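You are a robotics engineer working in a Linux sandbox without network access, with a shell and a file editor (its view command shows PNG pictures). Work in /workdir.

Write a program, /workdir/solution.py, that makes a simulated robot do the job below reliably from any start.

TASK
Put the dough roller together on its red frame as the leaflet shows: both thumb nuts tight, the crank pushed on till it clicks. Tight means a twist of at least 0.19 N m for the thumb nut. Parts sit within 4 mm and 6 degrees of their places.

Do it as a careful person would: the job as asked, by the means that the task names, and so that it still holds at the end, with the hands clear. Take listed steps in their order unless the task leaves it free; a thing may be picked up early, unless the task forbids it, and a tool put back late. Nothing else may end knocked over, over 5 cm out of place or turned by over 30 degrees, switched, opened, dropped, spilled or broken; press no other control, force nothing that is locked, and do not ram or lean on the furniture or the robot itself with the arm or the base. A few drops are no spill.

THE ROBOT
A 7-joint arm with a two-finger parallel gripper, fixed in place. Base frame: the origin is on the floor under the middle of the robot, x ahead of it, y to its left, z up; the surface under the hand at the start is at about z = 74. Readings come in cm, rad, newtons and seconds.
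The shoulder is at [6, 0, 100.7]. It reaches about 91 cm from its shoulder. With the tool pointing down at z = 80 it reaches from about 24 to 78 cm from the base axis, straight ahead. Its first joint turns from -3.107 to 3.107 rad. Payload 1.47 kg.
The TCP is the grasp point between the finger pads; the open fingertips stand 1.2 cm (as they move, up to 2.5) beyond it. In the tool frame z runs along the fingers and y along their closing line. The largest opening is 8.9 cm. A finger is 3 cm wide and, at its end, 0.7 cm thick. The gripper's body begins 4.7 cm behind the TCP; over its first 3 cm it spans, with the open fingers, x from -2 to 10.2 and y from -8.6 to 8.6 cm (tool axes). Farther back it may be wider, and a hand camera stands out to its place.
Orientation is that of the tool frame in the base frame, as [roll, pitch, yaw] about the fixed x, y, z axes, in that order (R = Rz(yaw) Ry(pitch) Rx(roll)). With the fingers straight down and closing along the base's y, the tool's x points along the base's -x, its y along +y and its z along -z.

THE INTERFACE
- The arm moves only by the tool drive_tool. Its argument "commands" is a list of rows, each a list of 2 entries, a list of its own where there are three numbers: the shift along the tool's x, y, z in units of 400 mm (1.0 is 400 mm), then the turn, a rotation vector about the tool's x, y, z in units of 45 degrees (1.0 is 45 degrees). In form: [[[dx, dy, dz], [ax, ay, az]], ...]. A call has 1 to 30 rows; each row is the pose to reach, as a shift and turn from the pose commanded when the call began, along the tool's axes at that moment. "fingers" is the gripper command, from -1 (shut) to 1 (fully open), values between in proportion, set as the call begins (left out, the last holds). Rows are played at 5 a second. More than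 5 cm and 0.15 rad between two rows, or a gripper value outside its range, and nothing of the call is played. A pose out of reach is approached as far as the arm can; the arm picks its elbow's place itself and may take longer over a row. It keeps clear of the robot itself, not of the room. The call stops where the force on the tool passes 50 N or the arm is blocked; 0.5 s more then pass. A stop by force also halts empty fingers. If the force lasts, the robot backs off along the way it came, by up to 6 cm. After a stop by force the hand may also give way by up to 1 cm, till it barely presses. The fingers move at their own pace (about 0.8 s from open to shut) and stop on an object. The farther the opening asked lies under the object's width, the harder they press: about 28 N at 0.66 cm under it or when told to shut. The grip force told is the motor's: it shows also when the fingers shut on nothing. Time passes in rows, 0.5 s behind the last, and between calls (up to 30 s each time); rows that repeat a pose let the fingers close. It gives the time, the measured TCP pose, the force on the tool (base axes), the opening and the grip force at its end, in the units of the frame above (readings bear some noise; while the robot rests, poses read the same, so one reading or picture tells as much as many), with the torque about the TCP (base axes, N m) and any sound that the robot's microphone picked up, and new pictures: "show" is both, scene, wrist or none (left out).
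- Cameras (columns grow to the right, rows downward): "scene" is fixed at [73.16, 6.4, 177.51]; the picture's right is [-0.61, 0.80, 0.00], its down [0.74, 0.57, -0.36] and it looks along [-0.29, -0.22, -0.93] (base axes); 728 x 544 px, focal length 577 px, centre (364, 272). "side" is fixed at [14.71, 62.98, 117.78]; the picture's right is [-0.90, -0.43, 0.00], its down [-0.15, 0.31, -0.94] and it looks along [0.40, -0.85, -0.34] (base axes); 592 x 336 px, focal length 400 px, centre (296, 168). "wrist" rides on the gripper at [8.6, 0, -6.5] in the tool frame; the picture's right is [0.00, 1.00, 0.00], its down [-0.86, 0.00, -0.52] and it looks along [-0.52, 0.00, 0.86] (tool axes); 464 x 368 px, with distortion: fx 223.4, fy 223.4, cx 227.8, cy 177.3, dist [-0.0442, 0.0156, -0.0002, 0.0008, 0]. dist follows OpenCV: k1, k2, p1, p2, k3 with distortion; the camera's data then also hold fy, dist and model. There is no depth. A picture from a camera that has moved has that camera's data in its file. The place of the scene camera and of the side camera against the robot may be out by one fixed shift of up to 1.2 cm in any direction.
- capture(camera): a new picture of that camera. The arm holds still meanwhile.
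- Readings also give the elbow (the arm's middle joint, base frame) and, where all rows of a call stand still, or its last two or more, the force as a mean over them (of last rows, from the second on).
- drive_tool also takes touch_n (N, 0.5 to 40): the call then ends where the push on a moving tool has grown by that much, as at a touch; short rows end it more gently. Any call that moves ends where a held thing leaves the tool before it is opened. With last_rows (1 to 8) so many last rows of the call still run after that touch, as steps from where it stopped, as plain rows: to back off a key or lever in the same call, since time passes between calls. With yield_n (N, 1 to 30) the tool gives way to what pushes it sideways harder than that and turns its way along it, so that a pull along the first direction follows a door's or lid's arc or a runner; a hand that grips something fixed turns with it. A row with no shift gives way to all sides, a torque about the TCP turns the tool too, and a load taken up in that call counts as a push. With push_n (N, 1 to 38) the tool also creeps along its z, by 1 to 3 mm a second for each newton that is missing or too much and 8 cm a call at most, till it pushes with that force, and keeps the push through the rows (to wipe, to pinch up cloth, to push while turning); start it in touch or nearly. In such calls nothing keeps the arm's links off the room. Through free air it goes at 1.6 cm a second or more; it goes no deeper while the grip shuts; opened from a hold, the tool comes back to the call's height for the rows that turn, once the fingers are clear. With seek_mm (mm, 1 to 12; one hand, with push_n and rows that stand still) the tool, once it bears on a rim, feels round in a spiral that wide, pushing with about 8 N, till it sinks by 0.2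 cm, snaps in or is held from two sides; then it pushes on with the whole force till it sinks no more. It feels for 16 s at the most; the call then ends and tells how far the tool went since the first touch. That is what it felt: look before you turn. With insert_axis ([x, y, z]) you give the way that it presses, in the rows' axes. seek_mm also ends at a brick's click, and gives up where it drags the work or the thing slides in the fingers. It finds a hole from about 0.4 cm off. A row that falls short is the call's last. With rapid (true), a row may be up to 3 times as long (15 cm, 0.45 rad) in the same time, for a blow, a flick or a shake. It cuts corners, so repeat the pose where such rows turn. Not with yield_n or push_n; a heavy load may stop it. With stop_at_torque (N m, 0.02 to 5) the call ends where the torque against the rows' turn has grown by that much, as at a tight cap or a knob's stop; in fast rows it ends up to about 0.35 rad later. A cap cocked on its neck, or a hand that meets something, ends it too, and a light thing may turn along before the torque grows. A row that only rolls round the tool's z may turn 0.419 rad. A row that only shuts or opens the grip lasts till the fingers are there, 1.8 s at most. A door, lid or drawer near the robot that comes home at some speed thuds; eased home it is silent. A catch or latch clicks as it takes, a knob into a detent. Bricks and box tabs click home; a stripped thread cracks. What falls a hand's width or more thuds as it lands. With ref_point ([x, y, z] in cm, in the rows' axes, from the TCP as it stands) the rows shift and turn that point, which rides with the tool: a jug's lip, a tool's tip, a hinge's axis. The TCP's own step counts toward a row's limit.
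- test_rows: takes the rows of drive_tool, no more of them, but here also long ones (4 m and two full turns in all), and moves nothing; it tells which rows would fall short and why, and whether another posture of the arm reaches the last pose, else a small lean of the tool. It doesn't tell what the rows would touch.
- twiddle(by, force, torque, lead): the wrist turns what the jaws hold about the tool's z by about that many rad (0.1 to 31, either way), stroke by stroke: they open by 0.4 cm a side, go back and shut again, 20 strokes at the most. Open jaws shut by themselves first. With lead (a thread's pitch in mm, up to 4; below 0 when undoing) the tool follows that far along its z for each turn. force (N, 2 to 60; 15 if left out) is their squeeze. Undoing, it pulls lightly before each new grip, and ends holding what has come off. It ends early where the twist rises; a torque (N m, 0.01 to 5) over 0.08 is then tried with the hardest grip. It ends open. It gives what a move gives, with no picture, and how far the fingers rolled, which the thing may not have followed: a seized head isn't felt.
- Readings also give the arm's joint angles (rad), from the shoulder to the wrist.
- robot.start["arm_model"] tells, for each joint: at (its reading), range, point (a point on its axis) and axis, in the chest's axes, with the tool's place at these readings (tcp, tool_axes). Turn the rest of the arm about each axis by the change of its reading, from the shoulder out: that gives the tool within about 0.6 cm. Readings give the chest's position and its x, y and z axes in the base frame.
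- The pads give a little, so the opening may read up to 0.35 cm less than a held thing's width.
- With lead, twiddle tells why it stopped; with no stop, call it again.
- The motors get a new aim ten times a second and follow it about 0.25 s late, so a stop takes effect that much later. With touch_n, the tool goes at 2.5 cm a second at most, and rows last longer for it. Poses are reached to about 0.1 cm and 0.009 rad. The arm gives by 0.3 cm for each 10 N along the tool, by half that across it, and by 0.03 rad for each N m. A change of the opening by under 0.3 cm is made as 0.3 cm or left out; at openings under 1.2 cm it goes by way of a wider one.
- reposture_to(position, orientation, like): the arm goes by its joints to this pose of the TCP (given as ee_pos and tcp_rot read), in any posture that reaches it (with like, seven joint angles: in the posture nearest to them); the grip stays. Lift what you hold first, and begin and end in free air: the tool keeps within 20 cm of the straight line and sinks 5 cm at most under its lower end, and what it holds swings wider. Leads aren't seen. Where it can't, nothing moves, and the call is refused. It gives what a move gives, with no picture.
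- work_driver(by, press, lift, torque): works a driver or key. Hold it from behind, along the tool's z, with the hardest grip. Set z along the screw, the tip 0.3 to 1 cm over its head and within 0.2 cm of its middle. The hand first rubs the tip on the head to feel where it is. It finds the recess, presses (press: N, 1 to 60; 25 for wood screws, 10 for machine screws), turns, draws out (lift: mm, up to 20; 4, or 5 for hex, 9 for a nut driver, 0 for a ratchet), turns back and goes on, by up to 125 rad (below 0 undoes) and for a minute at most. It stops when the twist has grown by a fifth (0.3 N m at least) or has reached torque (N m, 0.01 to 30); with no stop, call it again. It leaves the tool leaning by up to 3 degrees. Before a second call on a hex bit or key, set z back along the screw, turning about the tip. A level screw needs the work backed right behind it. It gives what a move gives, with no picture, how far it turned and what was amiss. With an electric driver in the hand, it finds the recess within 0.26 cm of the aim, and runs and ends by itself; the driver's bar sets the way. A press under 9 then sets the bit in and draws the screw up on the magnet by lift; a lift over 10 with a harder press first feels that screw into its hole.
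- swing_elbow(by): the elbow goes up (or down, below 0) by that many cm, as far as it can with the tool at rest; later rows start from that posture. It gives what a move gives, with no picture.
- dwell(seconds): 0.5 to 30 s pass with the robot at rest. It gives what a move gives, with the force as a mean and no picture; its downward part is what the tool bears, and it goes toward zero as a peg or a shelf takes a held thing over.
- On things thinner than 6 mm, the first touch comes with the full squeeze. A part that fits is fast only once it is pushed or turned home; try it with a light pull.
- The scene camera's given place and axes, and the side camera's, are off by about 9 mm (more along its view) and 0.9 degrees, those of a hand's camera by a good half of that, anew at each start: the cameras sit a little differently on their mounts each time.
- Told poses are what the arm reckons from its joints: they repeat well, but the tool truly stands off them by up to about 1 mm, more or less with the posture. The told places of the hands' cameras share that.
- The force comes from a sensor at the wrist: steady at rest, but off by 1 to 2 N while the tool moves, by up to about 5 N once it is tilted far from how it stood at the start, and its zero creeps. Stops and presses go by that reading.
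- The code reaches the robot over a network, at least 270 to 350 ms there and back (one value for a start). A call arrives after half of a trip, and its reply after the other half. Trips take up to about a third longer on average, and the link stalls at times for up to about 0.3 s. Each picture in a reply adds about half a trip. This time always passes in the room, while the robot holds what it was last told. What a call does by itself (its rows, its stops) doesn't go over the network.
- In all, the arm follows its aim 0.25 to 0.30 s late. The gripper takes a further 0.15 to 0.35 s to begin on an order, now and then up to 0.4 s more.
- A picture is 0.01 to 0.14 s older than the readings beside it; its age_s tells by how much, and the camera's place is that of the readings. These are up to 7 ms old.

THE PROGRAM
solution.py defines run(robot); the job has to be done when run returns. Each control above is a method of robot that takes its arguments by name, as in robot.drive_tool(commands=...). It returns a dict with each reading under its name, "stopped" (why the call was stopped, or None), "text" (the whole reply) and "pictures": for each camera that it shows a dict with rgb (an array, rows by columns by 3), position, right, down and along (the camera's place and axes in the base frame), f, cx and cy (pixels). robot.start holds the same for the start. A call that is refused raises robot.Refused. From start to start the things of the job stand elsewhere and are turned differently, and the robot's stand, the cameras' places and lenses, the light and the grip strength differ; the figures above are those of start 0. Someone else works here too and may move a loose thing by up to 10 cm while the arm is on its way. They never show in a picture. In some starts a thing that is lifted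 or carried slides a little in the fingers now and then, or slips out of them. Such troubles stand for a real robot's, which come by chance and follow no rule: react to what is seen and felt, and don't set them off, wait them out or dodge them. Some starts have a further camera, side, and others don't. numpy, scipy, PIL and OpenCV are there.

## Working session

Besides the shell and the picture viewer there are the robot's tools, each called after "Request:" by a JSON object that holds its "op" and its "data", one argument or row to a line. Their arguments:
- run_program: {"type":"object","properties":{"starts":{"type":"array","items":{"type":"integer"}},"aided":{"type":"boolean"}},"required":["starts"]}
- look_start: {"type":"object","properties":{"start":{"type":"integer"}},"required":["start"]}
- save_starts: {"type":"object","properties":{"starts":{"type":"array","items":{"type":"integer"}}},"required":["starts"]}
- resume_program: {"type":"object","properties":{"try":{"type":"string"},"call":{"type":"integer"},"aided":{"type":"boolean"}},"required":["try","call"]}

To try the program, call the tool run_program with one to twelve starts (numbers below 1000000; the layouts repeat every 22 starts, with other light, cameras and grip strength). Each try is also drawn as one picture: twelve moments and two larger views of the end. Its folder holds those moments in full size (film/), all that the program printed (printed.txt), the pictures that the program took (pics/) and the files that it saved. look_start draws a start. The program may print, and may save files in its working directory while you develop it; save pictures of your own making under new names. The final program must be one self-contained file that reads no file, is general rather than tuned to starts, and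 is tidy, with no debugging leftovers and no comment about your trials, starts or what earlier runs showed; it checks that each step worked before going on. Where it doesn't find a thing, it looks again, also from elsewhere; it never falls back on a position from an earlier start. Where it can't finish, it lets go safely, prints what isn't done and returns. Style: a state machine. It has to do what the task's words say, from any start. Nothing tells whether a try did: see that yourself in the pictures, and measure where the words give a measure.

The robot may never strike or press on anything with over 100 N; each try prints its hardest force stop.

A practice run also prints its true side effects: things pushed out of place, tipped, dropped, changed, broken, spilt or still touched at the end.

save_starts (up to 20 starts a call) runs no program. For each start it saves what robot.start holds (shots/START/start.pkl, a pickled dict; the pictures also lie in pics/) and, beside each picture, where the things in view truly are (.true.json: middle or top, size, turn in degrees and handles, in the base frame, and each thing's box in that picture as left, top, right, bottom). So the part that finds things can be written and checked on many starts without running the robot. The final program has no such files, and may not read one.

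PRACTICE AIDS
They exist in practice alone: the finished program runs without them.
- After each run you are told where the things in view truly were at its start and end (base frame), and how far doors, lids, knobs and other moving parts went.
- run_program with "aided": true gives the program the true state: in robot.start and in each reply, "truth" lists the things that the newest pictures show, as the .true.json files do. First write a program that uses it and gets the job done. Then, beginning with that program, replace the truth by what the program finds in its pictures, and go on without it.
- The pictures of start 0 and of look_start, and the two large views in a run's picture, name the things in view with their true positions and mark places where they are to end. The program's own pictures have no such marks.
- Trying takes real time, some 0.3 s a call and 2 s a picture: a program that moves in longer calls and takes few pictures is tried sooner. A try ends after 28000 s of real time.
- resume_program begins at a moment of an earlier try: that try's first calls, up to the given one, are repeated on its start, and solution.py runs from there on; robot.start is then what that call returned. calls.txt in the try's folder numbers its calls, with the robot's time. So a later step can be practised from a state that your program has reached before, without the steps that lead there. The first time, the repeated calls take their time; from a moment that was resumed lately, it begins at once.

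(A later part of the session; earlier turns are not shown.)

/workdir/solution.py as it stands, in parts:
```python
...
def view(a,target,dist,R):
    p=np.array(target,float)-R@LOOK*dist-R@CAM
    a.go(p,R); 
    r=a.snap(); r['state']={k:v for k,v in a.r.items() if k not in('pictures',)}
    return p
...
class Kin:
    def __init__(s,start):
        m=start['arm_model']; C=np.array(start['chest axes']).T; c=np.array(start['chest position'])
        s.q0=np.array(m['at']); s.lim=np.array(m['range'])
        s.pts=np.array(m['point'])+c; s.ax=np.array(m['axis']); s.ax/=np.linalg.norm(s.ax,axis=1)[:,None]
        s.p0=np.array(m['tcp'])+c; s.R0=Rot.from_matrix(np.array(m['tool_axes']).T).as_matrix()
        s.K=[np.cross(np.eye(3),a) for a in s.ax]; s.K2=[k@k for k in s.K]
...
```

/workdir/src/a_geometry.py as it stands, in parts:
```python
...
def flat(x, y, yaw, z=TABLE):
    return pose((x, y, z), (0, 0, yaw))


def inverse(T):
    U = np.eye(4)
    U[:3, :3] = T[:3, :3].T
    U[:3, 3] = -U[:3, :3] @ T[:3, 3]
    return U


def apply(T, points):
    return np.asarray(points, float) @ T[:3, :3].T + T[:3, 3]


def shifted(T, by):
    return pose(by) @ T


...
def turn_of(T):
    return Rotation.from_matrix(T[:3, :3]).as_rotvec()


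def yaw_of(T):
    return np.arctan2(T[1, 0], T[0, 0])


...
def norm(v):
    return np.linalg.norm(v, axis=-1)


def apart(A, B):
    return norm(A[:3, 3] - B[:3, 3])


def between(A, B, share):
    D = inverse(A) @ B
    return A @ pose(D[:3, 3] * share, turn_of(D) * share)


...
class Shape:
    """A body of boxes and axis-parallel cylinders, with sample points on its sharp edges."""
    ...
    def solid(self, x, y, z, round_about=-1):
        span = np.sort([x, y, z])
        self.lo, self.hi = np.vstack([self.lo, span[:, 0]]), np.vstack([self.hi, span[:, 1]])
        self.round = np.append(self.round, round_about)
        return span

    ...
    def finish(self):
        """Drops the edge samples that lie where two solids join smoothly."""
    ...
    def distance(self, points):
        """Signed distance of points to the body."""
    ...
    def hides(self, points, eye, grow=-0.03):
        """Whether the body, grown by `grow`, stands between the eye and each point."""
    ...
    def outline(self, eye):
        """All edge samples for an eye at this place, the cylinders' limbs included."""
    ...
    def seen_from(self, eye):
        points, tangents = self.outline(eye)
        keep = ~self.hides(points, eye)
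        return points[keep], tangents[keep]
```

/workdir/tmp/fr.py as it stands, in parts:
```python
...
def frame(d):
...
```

View /workdir/tmp/a.png

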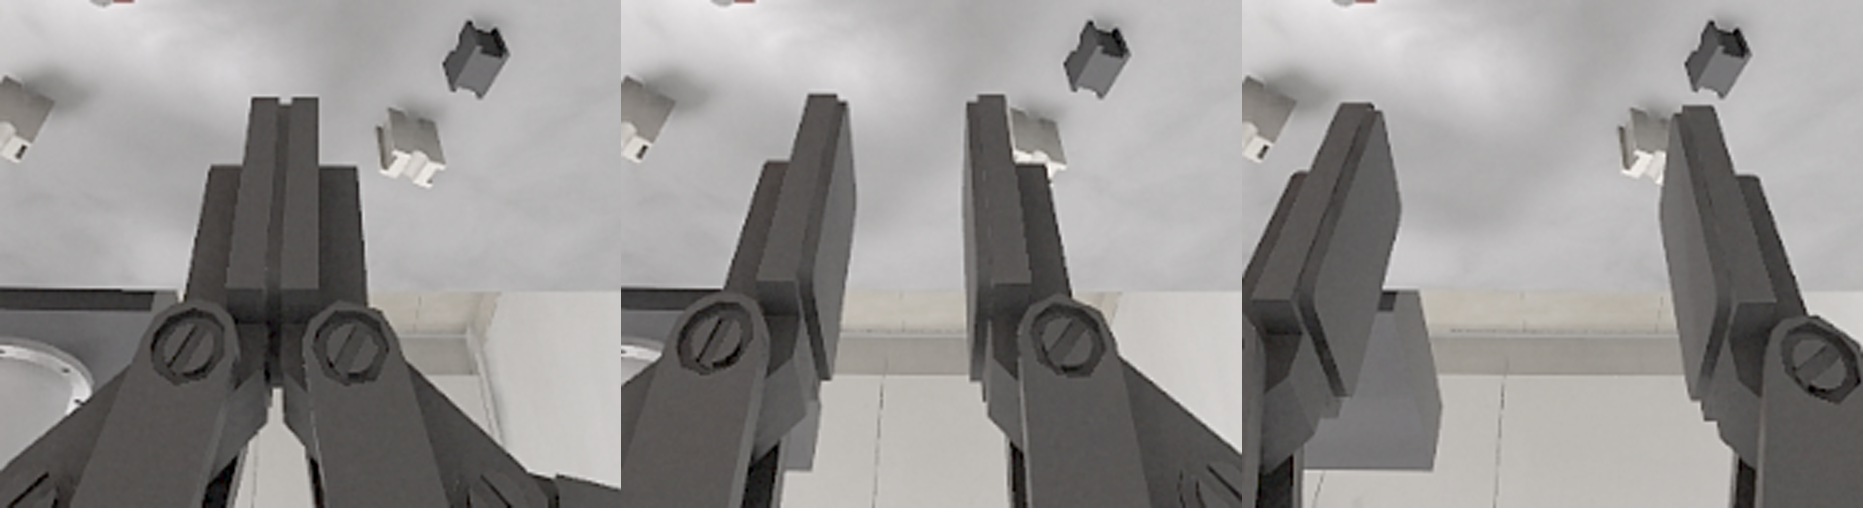

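```bash
cd /workdir; cat > src/b_models.py <<'E'
# ---------------------------------------------------------------- the things of the job
# The frame's x runs from its label to its back and its y along the rollers, toward the gears.

FORK_Y, FORK_FLOOR, POST_TOP, STUD_X, STUD_TOP = 6.6, 5.2, 12.9, 1.98, 14.6
PEG_X, PEG_Y, PEG_FOOT, PEG_TOP = 4.4, 3.5, 7.3, 8.05
LOWER_AXLE, UPPER_AXLE, AXLE_END = 7.0, 10.5, 9.9
HUB_LENGTH, CRANK_ARM = 1.85, 4.45
LEAFLET_WIDTH, LEAFLET_LENGTH, LEAFLET_SLOPE = 42.0, 30.0, 62 * DEG


def frame_shape():
    s = Shape(0.5)
    s.box((-7.2, 7.2), (-8, 8), (0, 0.65))
    for v in (-1, 1):
        y = (v * (FORK_Y - 0.58), v * (FORK_Y + 0.58))
        s.box((-1.2, 1.2), (v * 8, v * 10.2), (0, 0.22))
        s.box((-1.26, 1.26), y, (0.65, FORK_FLOOR))
        for u in (-1, 1):
            s.box((u * 1.26, u * 2.69), y, (0.65, POST_TOP))
            radius, top = (0.37, POST_TOP + 0.7) if u == v else (0.4, STUD_TOP - 0.1)
            s.rod(2, (u * STUD_X, v * FORK_Y), radius, (POST_TOP, top), (False, True))
            s.rod(2, (u * PEG_X, v * PEG_Y), 0.68, (0.65, PEG_FOOT))
            s.rod(2, (u * PEG_X, v * PEG_Y), 0.33, (PEG_FOOT, PEG_TOP), (False, True))
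    return s.finish()


def block_shape(height, saddle_below, saddle_above):
    """An H-shaped block whose grooves ride on a fork's posts, with half-round saddles for the axles."""
    s, r = Shape(0.15), 0.53
    s.solid((-r, r), (-0.95, 0.95), (r * saddle_below, height - r * saddle_above))
    for u in (-1, 1):
        s.solid((u * r, u * 1.2), (-0.95, 0.95), (0, height))
        for v in (-1, 1):
            s.solid((u * 1.1, u * 1.6), (v * 0.645, v * 0.95), (0, height))
            for x, y in ((1.2, 0.645), (1.6, 0.645), (1.6, 0.95)):
                s.line((u * x, v * y, 0), (u * x, v * y, height))
        for z, saddle, start in ((0, saddle_below, -np.pi / 2), (height, saddle_above, np.pi / 2)):
            half = [(r * saddle, 0.95), (1.6, 0.95), (1.6, 0.645), (1.2, 0.645)]
            corners = [(u * x, y, z) for x, y in half] + [(u * x, -y, z) for x, y in half[::-1]]
            for a, b in zip(corners, corners[1:] + corners[:int(saddle)]):
                s.line(a, b)
            if saddle:
                s.arc(1, (0, u * 0.95, z), r, start, start + np.pi)
    return s


def slab_shape(width, length, holes, bore):
    s = Shape(0.3)
    s.solid((-width / 2, width / 2), (-length / 2, length / 2), (0, 1))
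    corners = [(u * width / 2, v * length / 2, 1) for u, v in ((1, 1), (-1, 1), (-1, -1), (1, -1))]
    for a, b in zip(corners, corners[1:] + corners[:1]):
        s.line(a, b)
    s.step = 0.12
    for x, y in holes:
        s.arc(2, (x, y, 1), bore)
    return s


def roller_shape(axle_end):
    s = Shape(0.3)
    s.rod(1, (0, 0), 1.6, (-5.4, 5.4))
    s.rod(1, (0, 0), 0.49, (-axle_end, -5.4), (True, False))
    s.rod(1, (0, 0), 0.49, (5.4, 7.9), (False, False))
    s.rod(1, (0, 0), 1.78, (7.9, 8.8))
    return s


def nut_shape():
    s = Shape(0.15)
    s.rod(2, (0, 0), 1.3, (0.42, 1.5))
    s.arc(2, (0, 0, 1.5), 0.42)
    s.solid((-0.8, 0.8), (-0.8, 0.8), (0, 0.5), round_about=2)
    return s


def crank_shape():
    """The hub's back is at the origin, its bore opens along y and the arm runs along x."""
    s = Shape(0.15)
    s.rod(1, (0, 0), 0.9, (0, HUB_LENGTH))
    s.arc(1, (0, HUB_LENGTH, 0), 0.5)
    s.solid((0, CRANK_ARM + 0.6), (0, 0.48), (-0.55, 0.55))
    for y in (0, 0.48):
        s.line((0.8, y, 0.55), (CRANK_ARM, y, 0.55))
    s.rod(1, (CRANK_ARM, 0), 0.85, (-3.22, -0.15), (True, False))
    return s


def box_shape(x, y, z, step=1.0):
    s = Shape(step)
    s.box(x, y, z)
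    return s


def leaflet_shape():
    """The sheet alone; its x runs up the slope from the middle of its lower edge."""
    s, w = Shape(1.0), LEAFLET_WIDTH / 2
    s.solid((0, LEAFLET_LENGTH), (-w, w), (-0.4, 0))
    corners = [(0, -w, 0), (0, w, 0), (LEAFLET_LENGTH, w, 0), (LEAFLET_LENGTH, -w, 0)]
    for a, b in zip(corners, corners[1:] + corners[:1]):
        s.line(a, b)
    return s


def ramp(value, low, high):
    return np.clip((value - low) / (high - low), 0, 1)


def tint(name, rgb):
    """How well colours, given against the table's own grey, suit a tint: from 0 to 1."""
    r, g, b = rgb[..., 0], rgb[..., 1], rgb[..., 2]
    level = (r + g + b) / 3 + 0.03
    if name == "red":
        return ramp((r - np.maximum(g, b)) / level, 0.25, 0.6) * ramp((r - g) / (abs(r - b) + 0.01), 0.55, 0.8)
    if name == "yellow":
        return ramp((g - b) / level, 0.2, 0.5) * ramp((r - g) / level, -0.05, 0.05)
    if name == "blue":
        return ramp((b - r) / level, 0.2, 0.6)
    grey = ramp((rgb.max(axis=-1) - rgb.min(axis=-1)) / (level + 0.2), 0.3, 0.17)
    if name == "black":
        return grey * ramp(level, 0.85, 0.55)
    if name == "white":
        return grey * ramp(level, 0.6, 1.3)
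    return grey * ramp(level, 0.5, 0.8)


class Kind:
    """A kind of part: its shape, the patch that shows its tint, and how it lies on the table."""

    def __init__(self, name, shape, tint_name, patch, period, level, lift=0.0):
        self.name, self.shape, self.tint, self.period = name, shape, tint_name, period
        self.patch = np.array(list(itertools.product(*(np.linspace(a, b, n) for a, b, n in patch))))
        self.level = level
        self.upright = pose((0, 0, lift))


def block_kind(name, tint_name, height, below, above):
    patch = ((-0.9, 0.9, 5), (-0.6, 0.6, 3), (height - 0.6, height - 0.1, 2))
    return Kind(name, block_shape(height, below, above), tint_name, patch, np.pi, height)


def roller_kind(name, tint_name, axle_end):
    patch = ((-1.2, 1.2, 7), (8.25, 8.45, 2), (0.3, 1.0, 2))
    return Kind(name, roller_shape(axle_end), tint_name, patch, 2 * np.pi, 0.0, 2.4)


FRAME = Kind("frame", frame_shape(), "red", ((-5, 6.5, 12), (-7.3, 7.3, 14), (0.65, 0.65, 1)), np.pi, 0.65)
BRASS = block_kind("brass bearing block", "yellow", 1.8, False, True)
SPACER = block_kind("spacer block", "white", 3.5, True, True)
TOP_BLOCK = block_kind("top block", "black", 2.4, True, False)
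LONG_ROLLER = roller_kind("long-axled roller", "blue", AXLE_END)
SHORT_ROLLER = roller_kind("short-axled roller", "yellow", AXLE_END - 2)
BOARD = Kind("feed board", slab_shape(5, 10.4, [(0, -PEG_Y), (0, PEG_Y)], 0.42), "white",
             ((-1.9, 1.9, 4), (-4.6, 4.6, 9), (1, 1, 1)), np.pi, 1.0)
PLATE = Kind("top plate", slab_shape(5.4, 15.6, itertools.product((-STUD_X, STUD_X), (-FORK_Y, FORK_Y)), 0.45),
             "steel", ((-2, 2, 4), (-5.5, 5.5, 9), (1, 1, 1)), np.pi, 1.0)
NUT = Kind("thumb nut", nut_shape(), "black", ((-0.7, 0.7, 4), (-0.7, 0.7, 4), (1.2, 1.2, 1)), 0.0, 1.5)
CRANK = Kind("crank", crank_shape(), "black", ((CRANK_ARM - 0.4, CRANK_ARM + 0.4, 3), (-2.8, -0.5, 7), (0, 0, 1)),
             2 * np.pi, 0.0, 0.9)
LEAFLET = leaflet_shape()
ROLLER_REST = box_shape((-6.3, 6.3), (-5, 5), (0, 1.0))
LABEL = np.array([(-6.0, y, 0.65) for y in np.linspace(-3.8, 3.8, 15)])


# ---------------------------------------------------------------- the hand and the arm

FULL_OPENING = 8.9
WRIST_BACK, WRIST_OFFSET, UPPER_ARM, FOREARM = 24.7, 7.6, 29.77, 35.12
POINTING_DOWN = pose(turn=(0, np.pi, 0))
HAND_SHAPES = {}


def tip_length(opening):
    """How far the fingertips stand beyond the TCP."""
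    return np.sqrt(5.5 ** 2 - (opening / 2 - 0.9) ** 2) - 2.99


def hand_shape(opening):
    opening = round(float(opening), 1)
    if opening not in HAND_SHAPES:
        s, tip, pad = Shape(0.8), tip_length(opening), opening / 2
        widest = min(pad + 5.1, 7.05 + (pad - 2.2) * 0.72)
        for v in (-1, 1):
            s.box((-1.6, 1.6), (v * pad, v * (pad + 0.7)), (tip - 4, tip))
            s.box((-1.3, 1.3), (v * pad, v * (pad + 1.15)), (tip - 3.5, tip - 0.25))
            s.box((-1.2, 1.2), (v * pad, v * (pad + 1.5)), (tip - 3.5, tip - 0.65))
            s.box((-1.6, 1.6), (v * (pad + 0.2), v * (pad + 2.2)), (tip - 6.5, tip - 3.5))
            s.box((-1.2, 1.2), (v * (pad + 2.2), v * (pad + 3.2)), (tip - 8, tip - 4.2))
            s.box((-0.9, 0.9), (v * (pad + 3.2), v * widest), (tip - 10, tip - 5.2))
        s.step = 1.2
        s.box((-2.3, 2.3), (-5.2, 5.2), (-7, -4.7))
        s.box((-3.0, 3.0), (-5.2, 5.2), (-11, -7))
        s.box((-3.9, 3.9), (-5.5, 5.5), (-20, -11))
        s.box((-5.7, -3), (-1.9, 1.9), (-12.6, -7.9))
        s.box((3, 7), (-0.6, 0.6), (-13, -7.4))
        s.fingers = copy.copy(s)
        s.box((7, 10.4), (-1.6, 1.6), (-9.2, -5))
        HAND_SHAPES[opening] = s
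    return HAND_SHAPES[opening]
E
cat > src/c_vision.py <<'E'
# ---------------------------------------------------------------- seeing

def grain(image, light):
    """Edge strength from 0 to 1 times the edge normal's doubled angle, as complex numbers."""
    gx, gy = (cv2.Sobel(image, cv2.CV_32F, dx, 1 - dx, scale=0.125) / light[..., None] for dx in (1, 0))
    xx, yy, xy = (gx * gx).mean(axis=2), (gy * gy).mean(axis=2), (gx * gy).mean(axis=2)
    return (xx - yy + 2j * xy) / (cv2.dilate(xx + yy, np.ones((3, 3))) + 0.022 ** 2)


def sample(image, pixels, method=cv2.INTER_LINEAR):
    pixels = np.asarray(pixels, np.float32)
    grid = pixels if pixels.ndim == 3 else pixels[None]
    values = cv2.remap(image, grid[..., 0], grid[..., 1], method, borderMode=cv2.BORDER_REPLICATE)
    return values if pixels.ndim == 3 else values[0]


class Picture:
    """One picture with its camera's data and the robot's own parts that may hide things in it."""

    def __init__(self, camera, data, mounts, tool, own_parts):
        self.camera, self.mounts, self.tool, self.own_parts = camera, mounts, tool, own_parts
        self.told = pose(data["position"])
        self.told[:3, :3] = Rotation.from_matrix(np.array([data[k] for k in ("right", "down", "along")]).T).as_matrix()
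        self.f = np.array([data["f"], data.get("fy", data["f"])])
        self.centre = np.array([data["cx"], data["cy"]])
        self.dist = np.array(data.get("dist", np.zeros(5)), float)
        rgb = np.asarray(data["rgb"])
        self.size = np.array(rgb.shape[1::-1])
        few = rgb[::4, ::4].reshape(-1, 3) + 1.0
        few = few[few[:, 1] > np.percentile(few[:, 1], 30)]
        hue = few / few[:, 1:2]
        off = norm(hue - np.median(hue, axis=0))
        white = np.median(hue[off <= np.median(off)], axis=0)
        self.rgb = cv2.GaussianBlur((rgb / white).astype(np.float32), (0, 0), 0.6)
        small = cv2.resize(self.rgb.mean(axis=2), None, fx=0.25, fy=0.25, interpolation=cv2.INTER_AREA)
        table = cv2.medianBlur(np.clip(small, 0, 255).astype(np.uint8), 31 if camera == "wrist" else 21)
        self.light = cv2.GaussianBlur(cv2.resize(table.astype(np.float32), tuple(self.size)), (0, 0), 6) + 3
        self.plain = self.rgb / self.light[..., None]
        self.edges = grain(self.rgb, self.light).astype(np.complex64).view(np.float32).reshape(*rgb.shape[:2], 2)

    @property
    def pose(self):
        return self.told @ self.mounts[self.camera]

    def pixels(self, points):
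        """Pixels of points that are given in the camera's frame."""
        depth = np.maximum(points[..., 2], 0.5)
        x, y = np.clip(points[..., 0] / depth, -2, 2), np.clip(points[..., 1] / depth, -2, 2)
        k1, k2, p1, p2, k3 = self.dist
        rr = x * x + y * y
        radial = 1 + rr * (k1 + rr * (k2 + rr * k3))
        return np.stack([x * radial + 2 * p1 * x * y + p2 * (rr + 2 * x * x),
                         y * radial + 2 * p2 * x * y + p1 * (rr + 2 * y * y)], axis=-1) * self.f + self.centre

    def project(self, points):
        return self.pixels(apply(inverse(self.pose), points))

    def holds(self, pixels, border=4):
        return ((pixels > border) & (pixels < self.size - 1 - border)).all(axis=-1)

    def hidden(self, points, bodies):
        """Which of the points (base frame) lie behind these bodies or behind the robot."""
        out = np.zeros(len(points), bool)
        for shape, T in list(bodies) + self.own_parts:
            back = inverse(T)
            out |= shape.hides(apply(back, points), apply(back, self.pose[:3, 3]), 0.0)
        return out

    def uncovered(self, bodies):
        """A mask of the pixels that show neither these bodies nor the robot."""
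        mask = np.ones(self.size[::-1], np.uint8)
        ticks = np.array(list(itertools.product(np.linspace(0, 1, 4), repeat=3)))
        for shape, T in list(bodies) + self.own_parts:
            for lo, hi in zip(shape.lo, shape.hi):
                points = apply(inverse(self.pose) @ T, lo + ticks * (hi - lo))
                points = points[points[:, 2] > 1]
                if len(points) > 2:
                    cv2.fillConvexPoly(mask, cv2.convexHull(self.pixels(points).round().astype(np.int32)), 0)
        return cv2.erode(mask, np.ones((5, 5)), borderValue=0).astype(np.float32)

    def edge_samples(self, shape, T, bodies):
        """The visible edge samples of a body: their places on it, their pixels and the edges' normals."""
        M = inverse(self.pose) @ T
        points, tangents = shape.seen_from(inverse(M)[:3, 3])
        seen = apply(M, points)
        pixels = self.pixels(seen)
        along = (self.pixels(apply(M, points + 0.01 * tangents)) - pixels) / 0.01
        keep = self.holds(pixels) & (seen[:, 2] > 2) & (norm(along) * seen[:, 2] > 0.25 * self.f[0])
        share = len(points)
        keep[keep] = ~self.hidden(apply(T, points[keep]), bodies)
        along = along[keep] / norm(along[keep])[:, None]
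        return points[keep], pixels[keep], along[:, ::-1] * (-1, 1), keep.sum() / max(share, 1)

    def nearest_edges(self, pixels, normals, reach):
        """Offsets along the normals to the best edge within reach, and those edges' contrasts."""
        steps = np.arange(-reach - 1, reach + 1.01, 0.5)
        line = pixels[:, None] + steps[:, None] * normals[:, None]
        beside = (normals[:, ::-1] * (1, -1))[:, None]
        profile = sum(sample(self.rgb, line + k * beside, cv2.INTER_CUBIC) for k in (-1, 0, 1)) / 3
        slope = norm(profile[:, 2:] - profile[:, :-2]) / sample(self.light, pixels)[:, None]
        left, mid, right = slope[:, :-2], slope[:, 1:-1], slope[:, 2:]
        merit = np.where((mid > left) & (mid >= right), mid * np.exp(-0.5 * (steps[2:-2] / reach) ** 2), 0)
        rows, best = np.arange(len(pixels)), merit.argmax(axis=1)
        left, mid, right = left[rows, best], mid[rows, best], right[rows, best]
        offset = steps[2:-2][best] + 0.25 * (left - right) / np.minimum(left - 2 * mid + right, -1e-6)
        return offset, mid * (merit[rows, best] > 0)

    def support(self, shape, T, bodies):
        """How well the picture's edges bear out a body at this pose, and the share of it in view."""
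        _, pixels, normals, share = self.edge_samples(shape, T, bodies)
        if len(pixels) < 8:
            return 0.0, 0.0
        doubled = np.c_[normals[:, 0] ** 2 - normals[:, 1] ** 2, 2 * normals[:, 0] * normals[:, 1]]
        return float((sample(self.edges, pixels) * doubled).sum(axis=1).mean()), share

    def tint_at(self, name, points, bodies):
        """The mean match of a tint at the visible ones of these points; None if they are out of sight."""
        pixels = self.project(points)
        pixels = pixels[self.holds(pixels, 1) & ~self.hidden(points, bodies)]
        return float(tint(name, sample(self.plain, pixels)).mean()) if len(pixels) > 2 else None

    def sharpness(self, point):
        """Pixels per cm at a point."""
        return self.f[0] / norm(self.pose[:3, 3] - point)


def fit(sightings, spread, reaches):
    """Finds the small changes x that lay the shapes' edges on the pictures' edges.

    A sighting is (picture, shape, place, bodies): place(x) is the shape's pose as that picture's camera
    has it, and the bodies may hide it. `spread` tells how large each entry of x is likely to be.
    """
    spread = np.array(spread, float)
    x = np.zeros(len(spread))
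    nudges = np.vstack([0 * spread, 1e-4 * np.eye(len(x))])
    for reach in reaches:
        misses, slopes, trust = [], [], []
        for picture, shape, place, bodies in sightings:
            points, pixels, normals, _ = picture.edge_samples(shape, place(x), bodies)
            if len(points) < 6:
                continue
            offset, contrast = picture.nearest_edges(pixels, normals, reach)
            back = inverse(picture.pose)
            moved = np.array([((picture.pixels(apply(back @ place(x + d), points)) - pixels) * normals).sum(axis=1)
                              for d in nudges])
            misses.append(moved[0] - offset)
            slopes.append((moved[1:] - moved[0]).T / 1e-4)
            trust.append(ramp(contrast, 0.02, 0.1))
        if not misses:
            break
        miss, J, trust = np.concatenate(misses), np.vstack(slopes), np.concatenate(trust)
        step = np.zeros(len(x))
        for scale in (1, 0.6, 0.4, 0.33, 0.33):
            weight = trust / (1 + ((miss + J @ step) / (scale * reach)) ** 2) ** 2 / max(1, reach / 1.5) ** 2
            step = -np.linalg.solve(J.T @ (J * weight[:, None]) + np.diag(spread ** -2.0),
                                    J.T @ (weight * miss) + x / spread ** 2)
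        x = x + step
    return x


def slid(T, x):
    """The pose T moved over the table by x[0], x[1] and turned about the vertical by x[2]."""
    return pose(T[:3, 3] + (x[0], x[1], 0), (0, 0, x[2])) @ pose(-T[:3, 3]) @ T


def settle_on_table(kind, T, pictures, bodies, reaches=(3, 2, 1.5, 1.5)):
    sightings = [(p, kind.shape, lambda x: slid(T, x), bodies) for p in pictures]
    return slid(T, fit(sightings, (1, 1, 0.3 if kind.period else 1e-6), reaches))


def rate(kind, T, pictures, bodies):
    """How sure the pictures make it that a part of this kind is at T: about 0 to 1."""
    total = weights = 0.0
    for picture in pictures:
        edges, share = picture.support(kind.shape, T, bodies)
        colour = picture.tint_at(kind.tint, apply(T, kind.patch), bodies) if share > 0.2 else None
        if colour is not None:
            weight = share ** 2 * picture.sharpness(T[:3, 3]) ** 2
            total, weights = total + weight * edges * (0.25 + 0.75 * colour), weights + weight
    return total / (weights + 2.0)


class Overhead:
    """Pictures redrawn as seen from straight above, on a grid over a stretch of the table."""

    def __init__(self, pictures, bodies, middle, half, cell):
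        self.pictures, self.cell = pictures, cell
        self.masks = [p.uncovered(bodies) for p in pictures]
        self.grid = np.stack(np.meshgrid(*(m + np.arange(-h, h, cell) for m, h in zip(middle, half))), axis=-1)

    def layer(self, z, tint_name):
        """The edges and the tint that the pictures agree on at one height."""
        points = np.dstack([self.grid, np.full(self.grid.shape[:2], z)]).astype(np.float32)
        edges = colour = total = 0
        for picture, mask in zip(self.pictures, self.masks):
            pixels, eye = picture.project(points), picture.pose[:3, 3]
            reach = norm(points - eye)
            weight = sample(mask, pixels) * np.minimum(picture.f[0] / reach, 12) ** 2 * ((eye[2] - z) / reach) ** 2
            if weight.any():
                edges = edges + weight * grain(sample(picture.rgb, pixels), sample(picture.light, pixels))
                colour = colour + weight * tint(tint_name, sample(picture.plain, pixels))
                total = total + weight
        total = total + np.full(self.grid.shape[:2], 2.0)
        return edges / total, colour / total

    def stamp(self, points, values, radius):
        size = int(radius / self.cell) + 3
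        kernel = np.zeros((2 * size + 1,) * 2, np.float32)
        spot = points[:, :2] / self.cell + size
        for corner in itertools.product((0, 1), repeat=2):
            cell = np.floor(spot).astype(int) + corner
            np.add.at(kernel, (cell[:, 1], cell[:, 0]), values * (1 - abs(spot - cell)).prod(axis=1) / len(points))
        return kernel

    def candidates(self, kind, lying, count, allowed=None):
        """The likeliest poses of a kind of part that lies in the given way."""
        points, tangents = kind.shape.seen_from(apply(inverse(lying), (0, 0, 1e3)))
        points, tangents = apply(lying, points), tangents @ lying[:3, :3].T
        z = kind.level + lying[2, 3] if lying is kind.upright else np.median(points[:, 2])
        keep = (abs(points[:, 2] - z) < 0.6) & (abs(tangents[:, 2]) < 0.6)
        points, doubled = points[keep], -np.exp(2j * np.arctan2(tangents[keep, 1], tangents[keep, 0]))
        patch = apply(lying, kind.patch)
        radius = norm(np.vstack([points, patch])[:, :2]).max()
        edges, colour = self.layer(TABLE + z, kind.tint)
        layers = [np.ascontiguousarray(a, np.float32) for a in (edges.real, edges.imag, colour)]
        period = kind.period if lying is kind.upright else 2 * np.pi
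        best, best_yaw = np.full(self.grid.shape[:2], -1.0), np.zeros(self.grid.shape[:2])
        for yaw in np.linspace(0, period, max(1, int(period / max(2 * self.cell / radius, 0.05))), endpoint=False):
            turn, turned = flat(0, 0, yaw), doubled * np.exp(2j * yaw)
            kernels = (self.stamp(apply(turn, points), turned.real, radius),
                       self.stamp(apply(turn, points), turned.imag, radius), self.stamp(apply(turn, patch), 1, radius))
            a, b, c = (cv2.filter2D(layer, -1, k, borderType=cv2.BORDER_CONSTANT) for layer, k in zip(layers, kernels))
            score = (a + b) * (0.15 + c)
            best_yaw[score > best] = yaw
            best = np.maximum(best, score)
        if allowed is not None:
            best[~allowed(self.grid)] = -1
        found = []
        while len(found) < count and best.max() > 0.06:
            peak = np.unravel_index(best.argmax(), best.shape)
            found.append(flat(*self.grid[peak], best_yaw[peak]) @ lying)
            best[norm(self.grid - self.grid[peak]) < max(1.5, 0.5 * radius)] = -1
        return found
E
cat > src/d_motion.py <<'E'
# ---------------------------------------------------------------- moving

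class Setback(Exception):
    """A step did not go as it should."""


class Lost(Setback):
    """The held part has left the fingers."""


def tool_pose(position, yaw, lean=(0, 0)):
    """The tool pointing down, with its camera's side away from `yaw`, then leaned so that it points along `lean`."""
    return pose(position, (lean[1], -lean[0], 0)) @ pose(turn=(0, 0, yaw)) @ POINTING_DOWN


def gap(shape, T, other, U, within):
    """The distance between two bodies, or `within` if it is larger."""
    least = within
    for a, b, M in ((shape, other, inverse(U) @ T), (other, shape, inverse(T) @ U)):
        points = apply(M, a.outline(Z * 1e3)[0] if a.limbs else a.points)
        points = points[((points > b.lo.min(axis=0) - within) & (points < b.hi.max(axis=0) + within)).all(axis=1)]
        if len(points):
            least = min(least, b.distance(points).min())
    return least


class Arm:
    """The robot's arm: its readings, its reach and its moves."""

    def __init__(self, robot):
        self.robot = robot
        start = robot.start
        self.shoulder = np.array(start["chest position"]) + start["arm_model"]["point"][1]
        self.mounts = {name: np.eye(4) for name in ("scene", "side", "wrist")}
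        self.read(start)
        self.aim = self.at.copy()

    def read(self, reply):
        self.reply = reply
        self.at = pose(reply["ee_pos"], Rotation.from_euler("xyz", reply["tcp_rot"]).as_rotvec())
        self.opening = reply["opening"]
        self.force = np.array(reply.get("mean force", reply["contact_force"]))

    def picture(self, camera="wrist", reply=None):
        """The camera's picture from a reply that holds one, or else a new one."""
        reply = reply or self.reply
        if camera not in reply.get("pictures", {}):
            reply = self.robot.capture(camera=camera)
        hand = hand_shape(self.opening)
        own = [(hand.fingers, self.at)] if camera == "wrist" else [(hand, self.at)] + self.links()
        return Picture(camera, reply["pictures"][camera], self.mounts, self.at, own)

    def wrist(self, T):
        back = apply(T, -WRIST_BACK * Z)
        inward = self.shoulder - back
        inward -= T[:3, 2] * (inward @ T[:3, 2])
        return back + WRIST_OFFSET * inward / norm(inward)

    def slack(self, T):
        """By how much the arm could stretch beyond this pose."""
        return UPPER_ARM + FOREARM - norm(self.wrist(T) - self.shoulder)

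    def spine(self, T):
        """Points along the wrist and the forearm, with the elbow up."""
        wrist = self.wrist(T)
        length = min(norm(wrist - self.shoulder), UPPER_ARM + FOREARM)
        out = (wrist - self.shoulder) / norm(wrist - self.shoulder)
        up = (Z - out * out[2]) / norm(Z - out * out[2])
        along = (UPPER_ARM ** 2 - FOREARM ** 2 + length ** 2) / (2 * length)
        elbow = self.shoulder + along * out + np.sqrt(max(UPPER_ARM ** 2 - along ** 2, 0)) * up
        return np.vstack([apply(T, np.outer((-21, -25), Z)), np.linspace(wrist, elbow, 8)])

    def links(self):
        """Boxes round the arm's links as they stand."""
        elbow = np.array(self.reply["elbow"])
        points = np.vstack([self.spine(self.at)[:2], np.linspace(self.wrist(self.at), elbow, 5),
                            np.linspace(elbow, self.shoulder, 4), self.shoulder - np.outer((10, 20), Z)])
        boxes = Shape()
        for point in points:
            boxes.solid(*(point[:, None] + (-7.5, 7.5)))
        return [(boxes, np.eye(4))]

    def polar(self, T):
        """Bearing, radius, height, twist and lean: straight lines in these keep the wrist joints in range."""
        offset = T[:3, 3] - self.shoulder
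        bearing = np.arctan2(offset[1], offset[0])
        axis = T[:3, 2]
        lean = axis[:2] / max(norm(axis[:2]), 1e-9) * np.arccos(np.clip(-axis[2], -1, 1))
        yaw = yaw_of(inverse(pose(turn=(lean[1], -lean[0], 0))) @ T @ POINTING_DOWN)
        lean = apply(pose(turn=(0, 0, -bearing)), (*lean, 0))[:2]
        return np.array([bearing, norm(offset[:2]), T[2, 3], (yaw - bearing) % (2 * np.pi), *lean])

    def unpolar(self, q):
        return pose((*self.shoulder[:2], 0), (0, 0, q[0])) @ tool_pose((q[1], 0, q[2]), q[3], q[4:])

    def reaches(self, T, slack=0.8):
        _, radius, _, twist, _, sideways = self.polar(T)
        return self.slack(T) > slack and radius > 26 and abs(twist - np.pi) < 165 * DEG - 1.5 * abs(sideways)

    def pulled_in(self, T, slack=1.0):
        for _ in range(6):
            short = slack - self.slack(T)
            if short < 0.05:
                break
            T = self.unpolar(self.polar(T) - (0, short, 0, 0, 0, 0))
        return T

    def drive(self, path, opening=None, **options):
        """Plays one call of poses; tells whether it ran to its end."""
        steps = [inverse(self.aim) @ T for T in path]
        rows = [[(D[:3, 3] / 40).tolist(), (turn_of(D) / (np.pi / 4)).tolist()] for D in steps]
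        if opening is not None:
            options["fingers"] = float(np.clip(2 * opening / FULL_OPENING - 1, -1, 1))
        before = self.aim
        self.read(self.robot.drive_tool(commands=rows, **options))
        whole = not self.reply["stopped"]
        self.aim = path[-1]
        if not whole:
            line = [between(A, B, k) for A, B in zip([before] + path, path) for k in np.linspace(0, 1, 21)]
            self.aim = min(line, key=lambda T: apart(T, self.at) + 10 * norm(turn_of(inverse(T) @ self.at)))
        if apart(self.aim, self.at) > 0.7 or norm(turn_of(inverse(self.aim) @ self.at)) > 0.05:
            self.aim, whole = self.at, False
        return whole

    def follow(self, path, opening=None, show=None, **options):
        """Plays a path of any length; the picture is taken at its end."""
        calls = -(-len(path) // 30)
        for k, rows in enumerate(np.array_split(np.arange(len(path)), calls)):
            if show and k == calls - 1:
                options["show"] = show
            if not self.drive([path[i] for i in rows], opening, **options):
                return False
        return True

    def line(self, goal, step=2.0, start=None):
        start = self.aim if start is None else start
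        count = max(apart(start, goal) / step, norm(turn_of(inverse(start) @ goal)) / min(0.14, step / 8), 1)
        count = int(np.ceil(count - 1e-6))
        return [between(start, goal, (k + 1) / count) for k in range(count)]

    def trim(self, goal, tries=2, **options):
        """Takes out what the measured pose still lacks; for use in free air."""
        for _ in range(tries):
            if apart(goal, self.at) < 0.035 and norm(turn_of(inverse(goal) @ self.at)) < 0.003:
                break
            self.aim = self.at
            self.follow(self.line(goal, 1.0), **options)

    def grip(self, opening, rows=4):
        self.drive([self.aim] * rows, opening)
E
cat > src/e_world.py <<'E'
# ---------------------------------------------------------------- what is where

class Part:
    def __init__(self, kind):
        self.kind, self.pose, self.fitted = kind, None, False

    @property
    def body(self):
        return self.kind.shape, self.pose


class Bench:
    """Knows where the things are, and moves the arm among them."""

    def __init__(self, robot):
        self.arm = Arm(robot)
        self.frame = self.leaflet = self.rest = None
        kinds = [LONG_ROLLER, SHORT_ROLLER, PLATE, CRANK] + 2 * [BOARD, BRASS, SPACER, TOP_BLOCK, NUT]
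        self.parts = [Part(kind) for kind in kinds]
        self.held = self.in_hand = None

    def fixtures(self):
        known = [(FRAME.shape, self.frame), (LEAFLET, self.leaflet)] + [p.body for p in self.parts if p.fitted]
        return [body for body in known if body[1] is not None]

    def bodies(self, *but):
        loose = [p.body for p in self.parts if not (p.fitted or p.pose is None or p is self.held)]
        rest = [] if self.rest is None else [(ROLLER_REST, self.rest)]
        skipped = [p.pose for p in but]
        return [body for body in self.fixtures() + loose + rest if not any(body[1] is T for T in skipped)]

    def clearance(self, T, opening, bodies, within=2.0, load=None):
        """The least distance of the hand, the forearm and a load (shape, pose in the hand) to the bodies."""
        movers = [(hand_shape(opening), T)] + ([(load[0], T @ load[1])] if load else [])
        spine = self.arm.spine(T)
        least = min(within, spine[:, 2].min() - 6.5 - TABLE)
        for shape, U in bodies:
            least = min(least, shape.distance(apply(inverse(U), spine)).min() - 6.5)
            for mover, V in movers:
                least = gap(mover, V, shape, U, max(least, 0.01)) if least > 0 else least
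        return least

    def route(self, goal, opening):
        """A free path to the goal: straight if that is clear, else over an arch that is high enough."""
        arm, bodies = self.arm, self.bodies()
        load = (self.held.kind.shape, self.in_hand) if self.held else None
        a, b = arm.polar(arm.aim), arm.polar(goal)
        ends = [(T, self.clearance(T, opening, bodies, load=load)) for T in (arm.aim, goal)]
        for z in [None] + [z for z in TABLE + np.arange(8, 34, 3) if z > min(a[2], b[2])]:
            knots = [a, b] if z is None else [a, *(np.r_[q[:2], max(z, q[2]), q[3:]] for q in (a, b)), b]
            path = []
            for q, r in zip(knots, knots[1:]):
                A, B = arm.unpolar(q), arm.unpolar(r)
                turn = abs(r[0] + r[3] - q[0] - q[3]) + 1.2 * norm((r - q)[4:]) + 0.5 * abs(r[0] - q[0]) * norm(q[4:])
                count = int(np.ceil(max(apart(A, B) / 3.8, turn / 0.135) - 1e-6))
                path += [arm.unpolar(q + (r - q) * (k + 1) / count) for k in range(count)]
            slack = min(1.0, arm.slack(goal), arm.slack(arm.aim))
            path = [arm.pulled_in(T, slack) for T in path[:-1]] + [goal]
            halves = [between(A, B, 0.5) for A, B in zip([arm.aim] + path, path)]
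            for T in path[:-1] + halves:
                margin = min([1.8] + [0.6 * room + 0.2 * apart(T, end) for end, room in ends])
                if self.clearance(T, opening, bodies, load=load) < margin - 0.05:
                    break
            else:
                return [T for A, B in zip([arm.aim] + path, path) for T in self.split(A, B)]
        raise Setback("no free way")

    @staticmethod
    def split(A, B):
        count = int(max(apart(A, B) / 4.9, norm(turn_of(inverse(A) @ B)) / 0.148)) + 1
        return [between(A, B, (k + 1) / count) for k in range(count)]

    def travel(self, goal, opening=None, show=None):
        arm = self.arm
        path = self.route(goal, arm.opening if opening is None else max(opening, arm.opening))
        if not arm.follow(path + [goal] * bool(show), opening, show):
            raise Setback("stopped on the way: %s" % arm.reply["stopped"])

    def viewpoint(self, target, distance, yaw, lean=(0, 0)):
        """The tool pose from which the hand's camera looks at a point."""
        T = tool_pose((0, 0, 0), yaw, lean)
        return shifted(T, target - apply(T, CAMERA_PLACE + distance * CAMERA_LOOK))

    def look(self, goal, opening=None):
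        self.travel(self.arm.pulled_in(goal), opening, "wrist")
        return self.arm.picture()
E
cat >> src/b_models.py <<'E'


CAMERA_PLACE, CAMERA_LOOK = np.array([8.6, 0, -6.5]), np.array([-0.517, 0, 0.856])
E
cat > tmp/rec.py <<'E'


# ---- development only
import pickle, time, traceback
class Recorder:
    def __init__(s, robot):
        s._r=robot; s.start=robot.start; s.Refused=robot.Refused; s.log=[]; s.t0=time.time()
    def __getattr__(s, name):
        def call(**kw):
            t=time.time(); r=getattr(s._r,name)(**kw); s.log.append((name,kw,r,time.time()-t))
            if VERBOSE:
                o={k:v for k,v in kw.items() if k!='commands'}
                extra={k:v for k,v in r.items() if k not in ('stopped','text','t','ee_pos','tcp_rot','contact_force','torque','opening','grasp_force','joint angles','elbow',"joints allow a turn about the tool's z of",'chest position','chest axes','pictures','truth','taken','mean force') and not k.startswith('stopped in')}
                print(f"  #{len(s.log)+BASE}",name[:5],len(kw.get('commands',[])),o,'->',r.get('t'),r.get('ee_pos'),'F',r.get('contact_force'),'w',r.get('opening'),(r.get('stopped') or '')[:70],extra or '')
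            return r
        return call
    def save(s):
        pickle.dump((s.start,s.log),open('log.pkl','wb')); print('real',round(time.time()-s.t0),'in calls',round(sum(l[3] for l in s.log)))
VERBOSE=True; BASE=0
E
cat src/[a-e]_*.py tmp/rec.py > solution.py; cat >> solution.py <<'E'
def run(robot):
    robot=Recorder(robot)
    try:
        b=Bench(robot); arm=b.arm
        pics=[arm.picture(c) for c in ('scene','wrist')]
        o=Overhead(pics,[],(55,0),(40,65),.5)
        _,col=o.layer(TABLE+2,'red')
        m=cv2.blur(col.astype('f4'),(29,29)); c=o.grid[np.unravel_index(m.argmax(),m.shape)]
        az=np.arctan2(c[1],c[0]-6); print(c,m.max())
        b.frame=flat(*c,0)
        t=np.r_[c,TABLE+7]
        for tw in (20,110,200,290):
            b.look(b.viewpoint(t,29,az+tw*DEG))
        q=arm.polar(flat(*c,0)@POINTING_DOWN)
        for daz,r,tw,lean in ((-32,62,200,15),(30,55,180,10)):
            T=arm.unpolar(np.array([q[0]+daz*DEG,r,TABLE+26,tw*DEG,lean*DEG,0]))
            b.look(T); arm.picture('scene')
    finally:
        robot.save()
E
```

```text
(no output)
```

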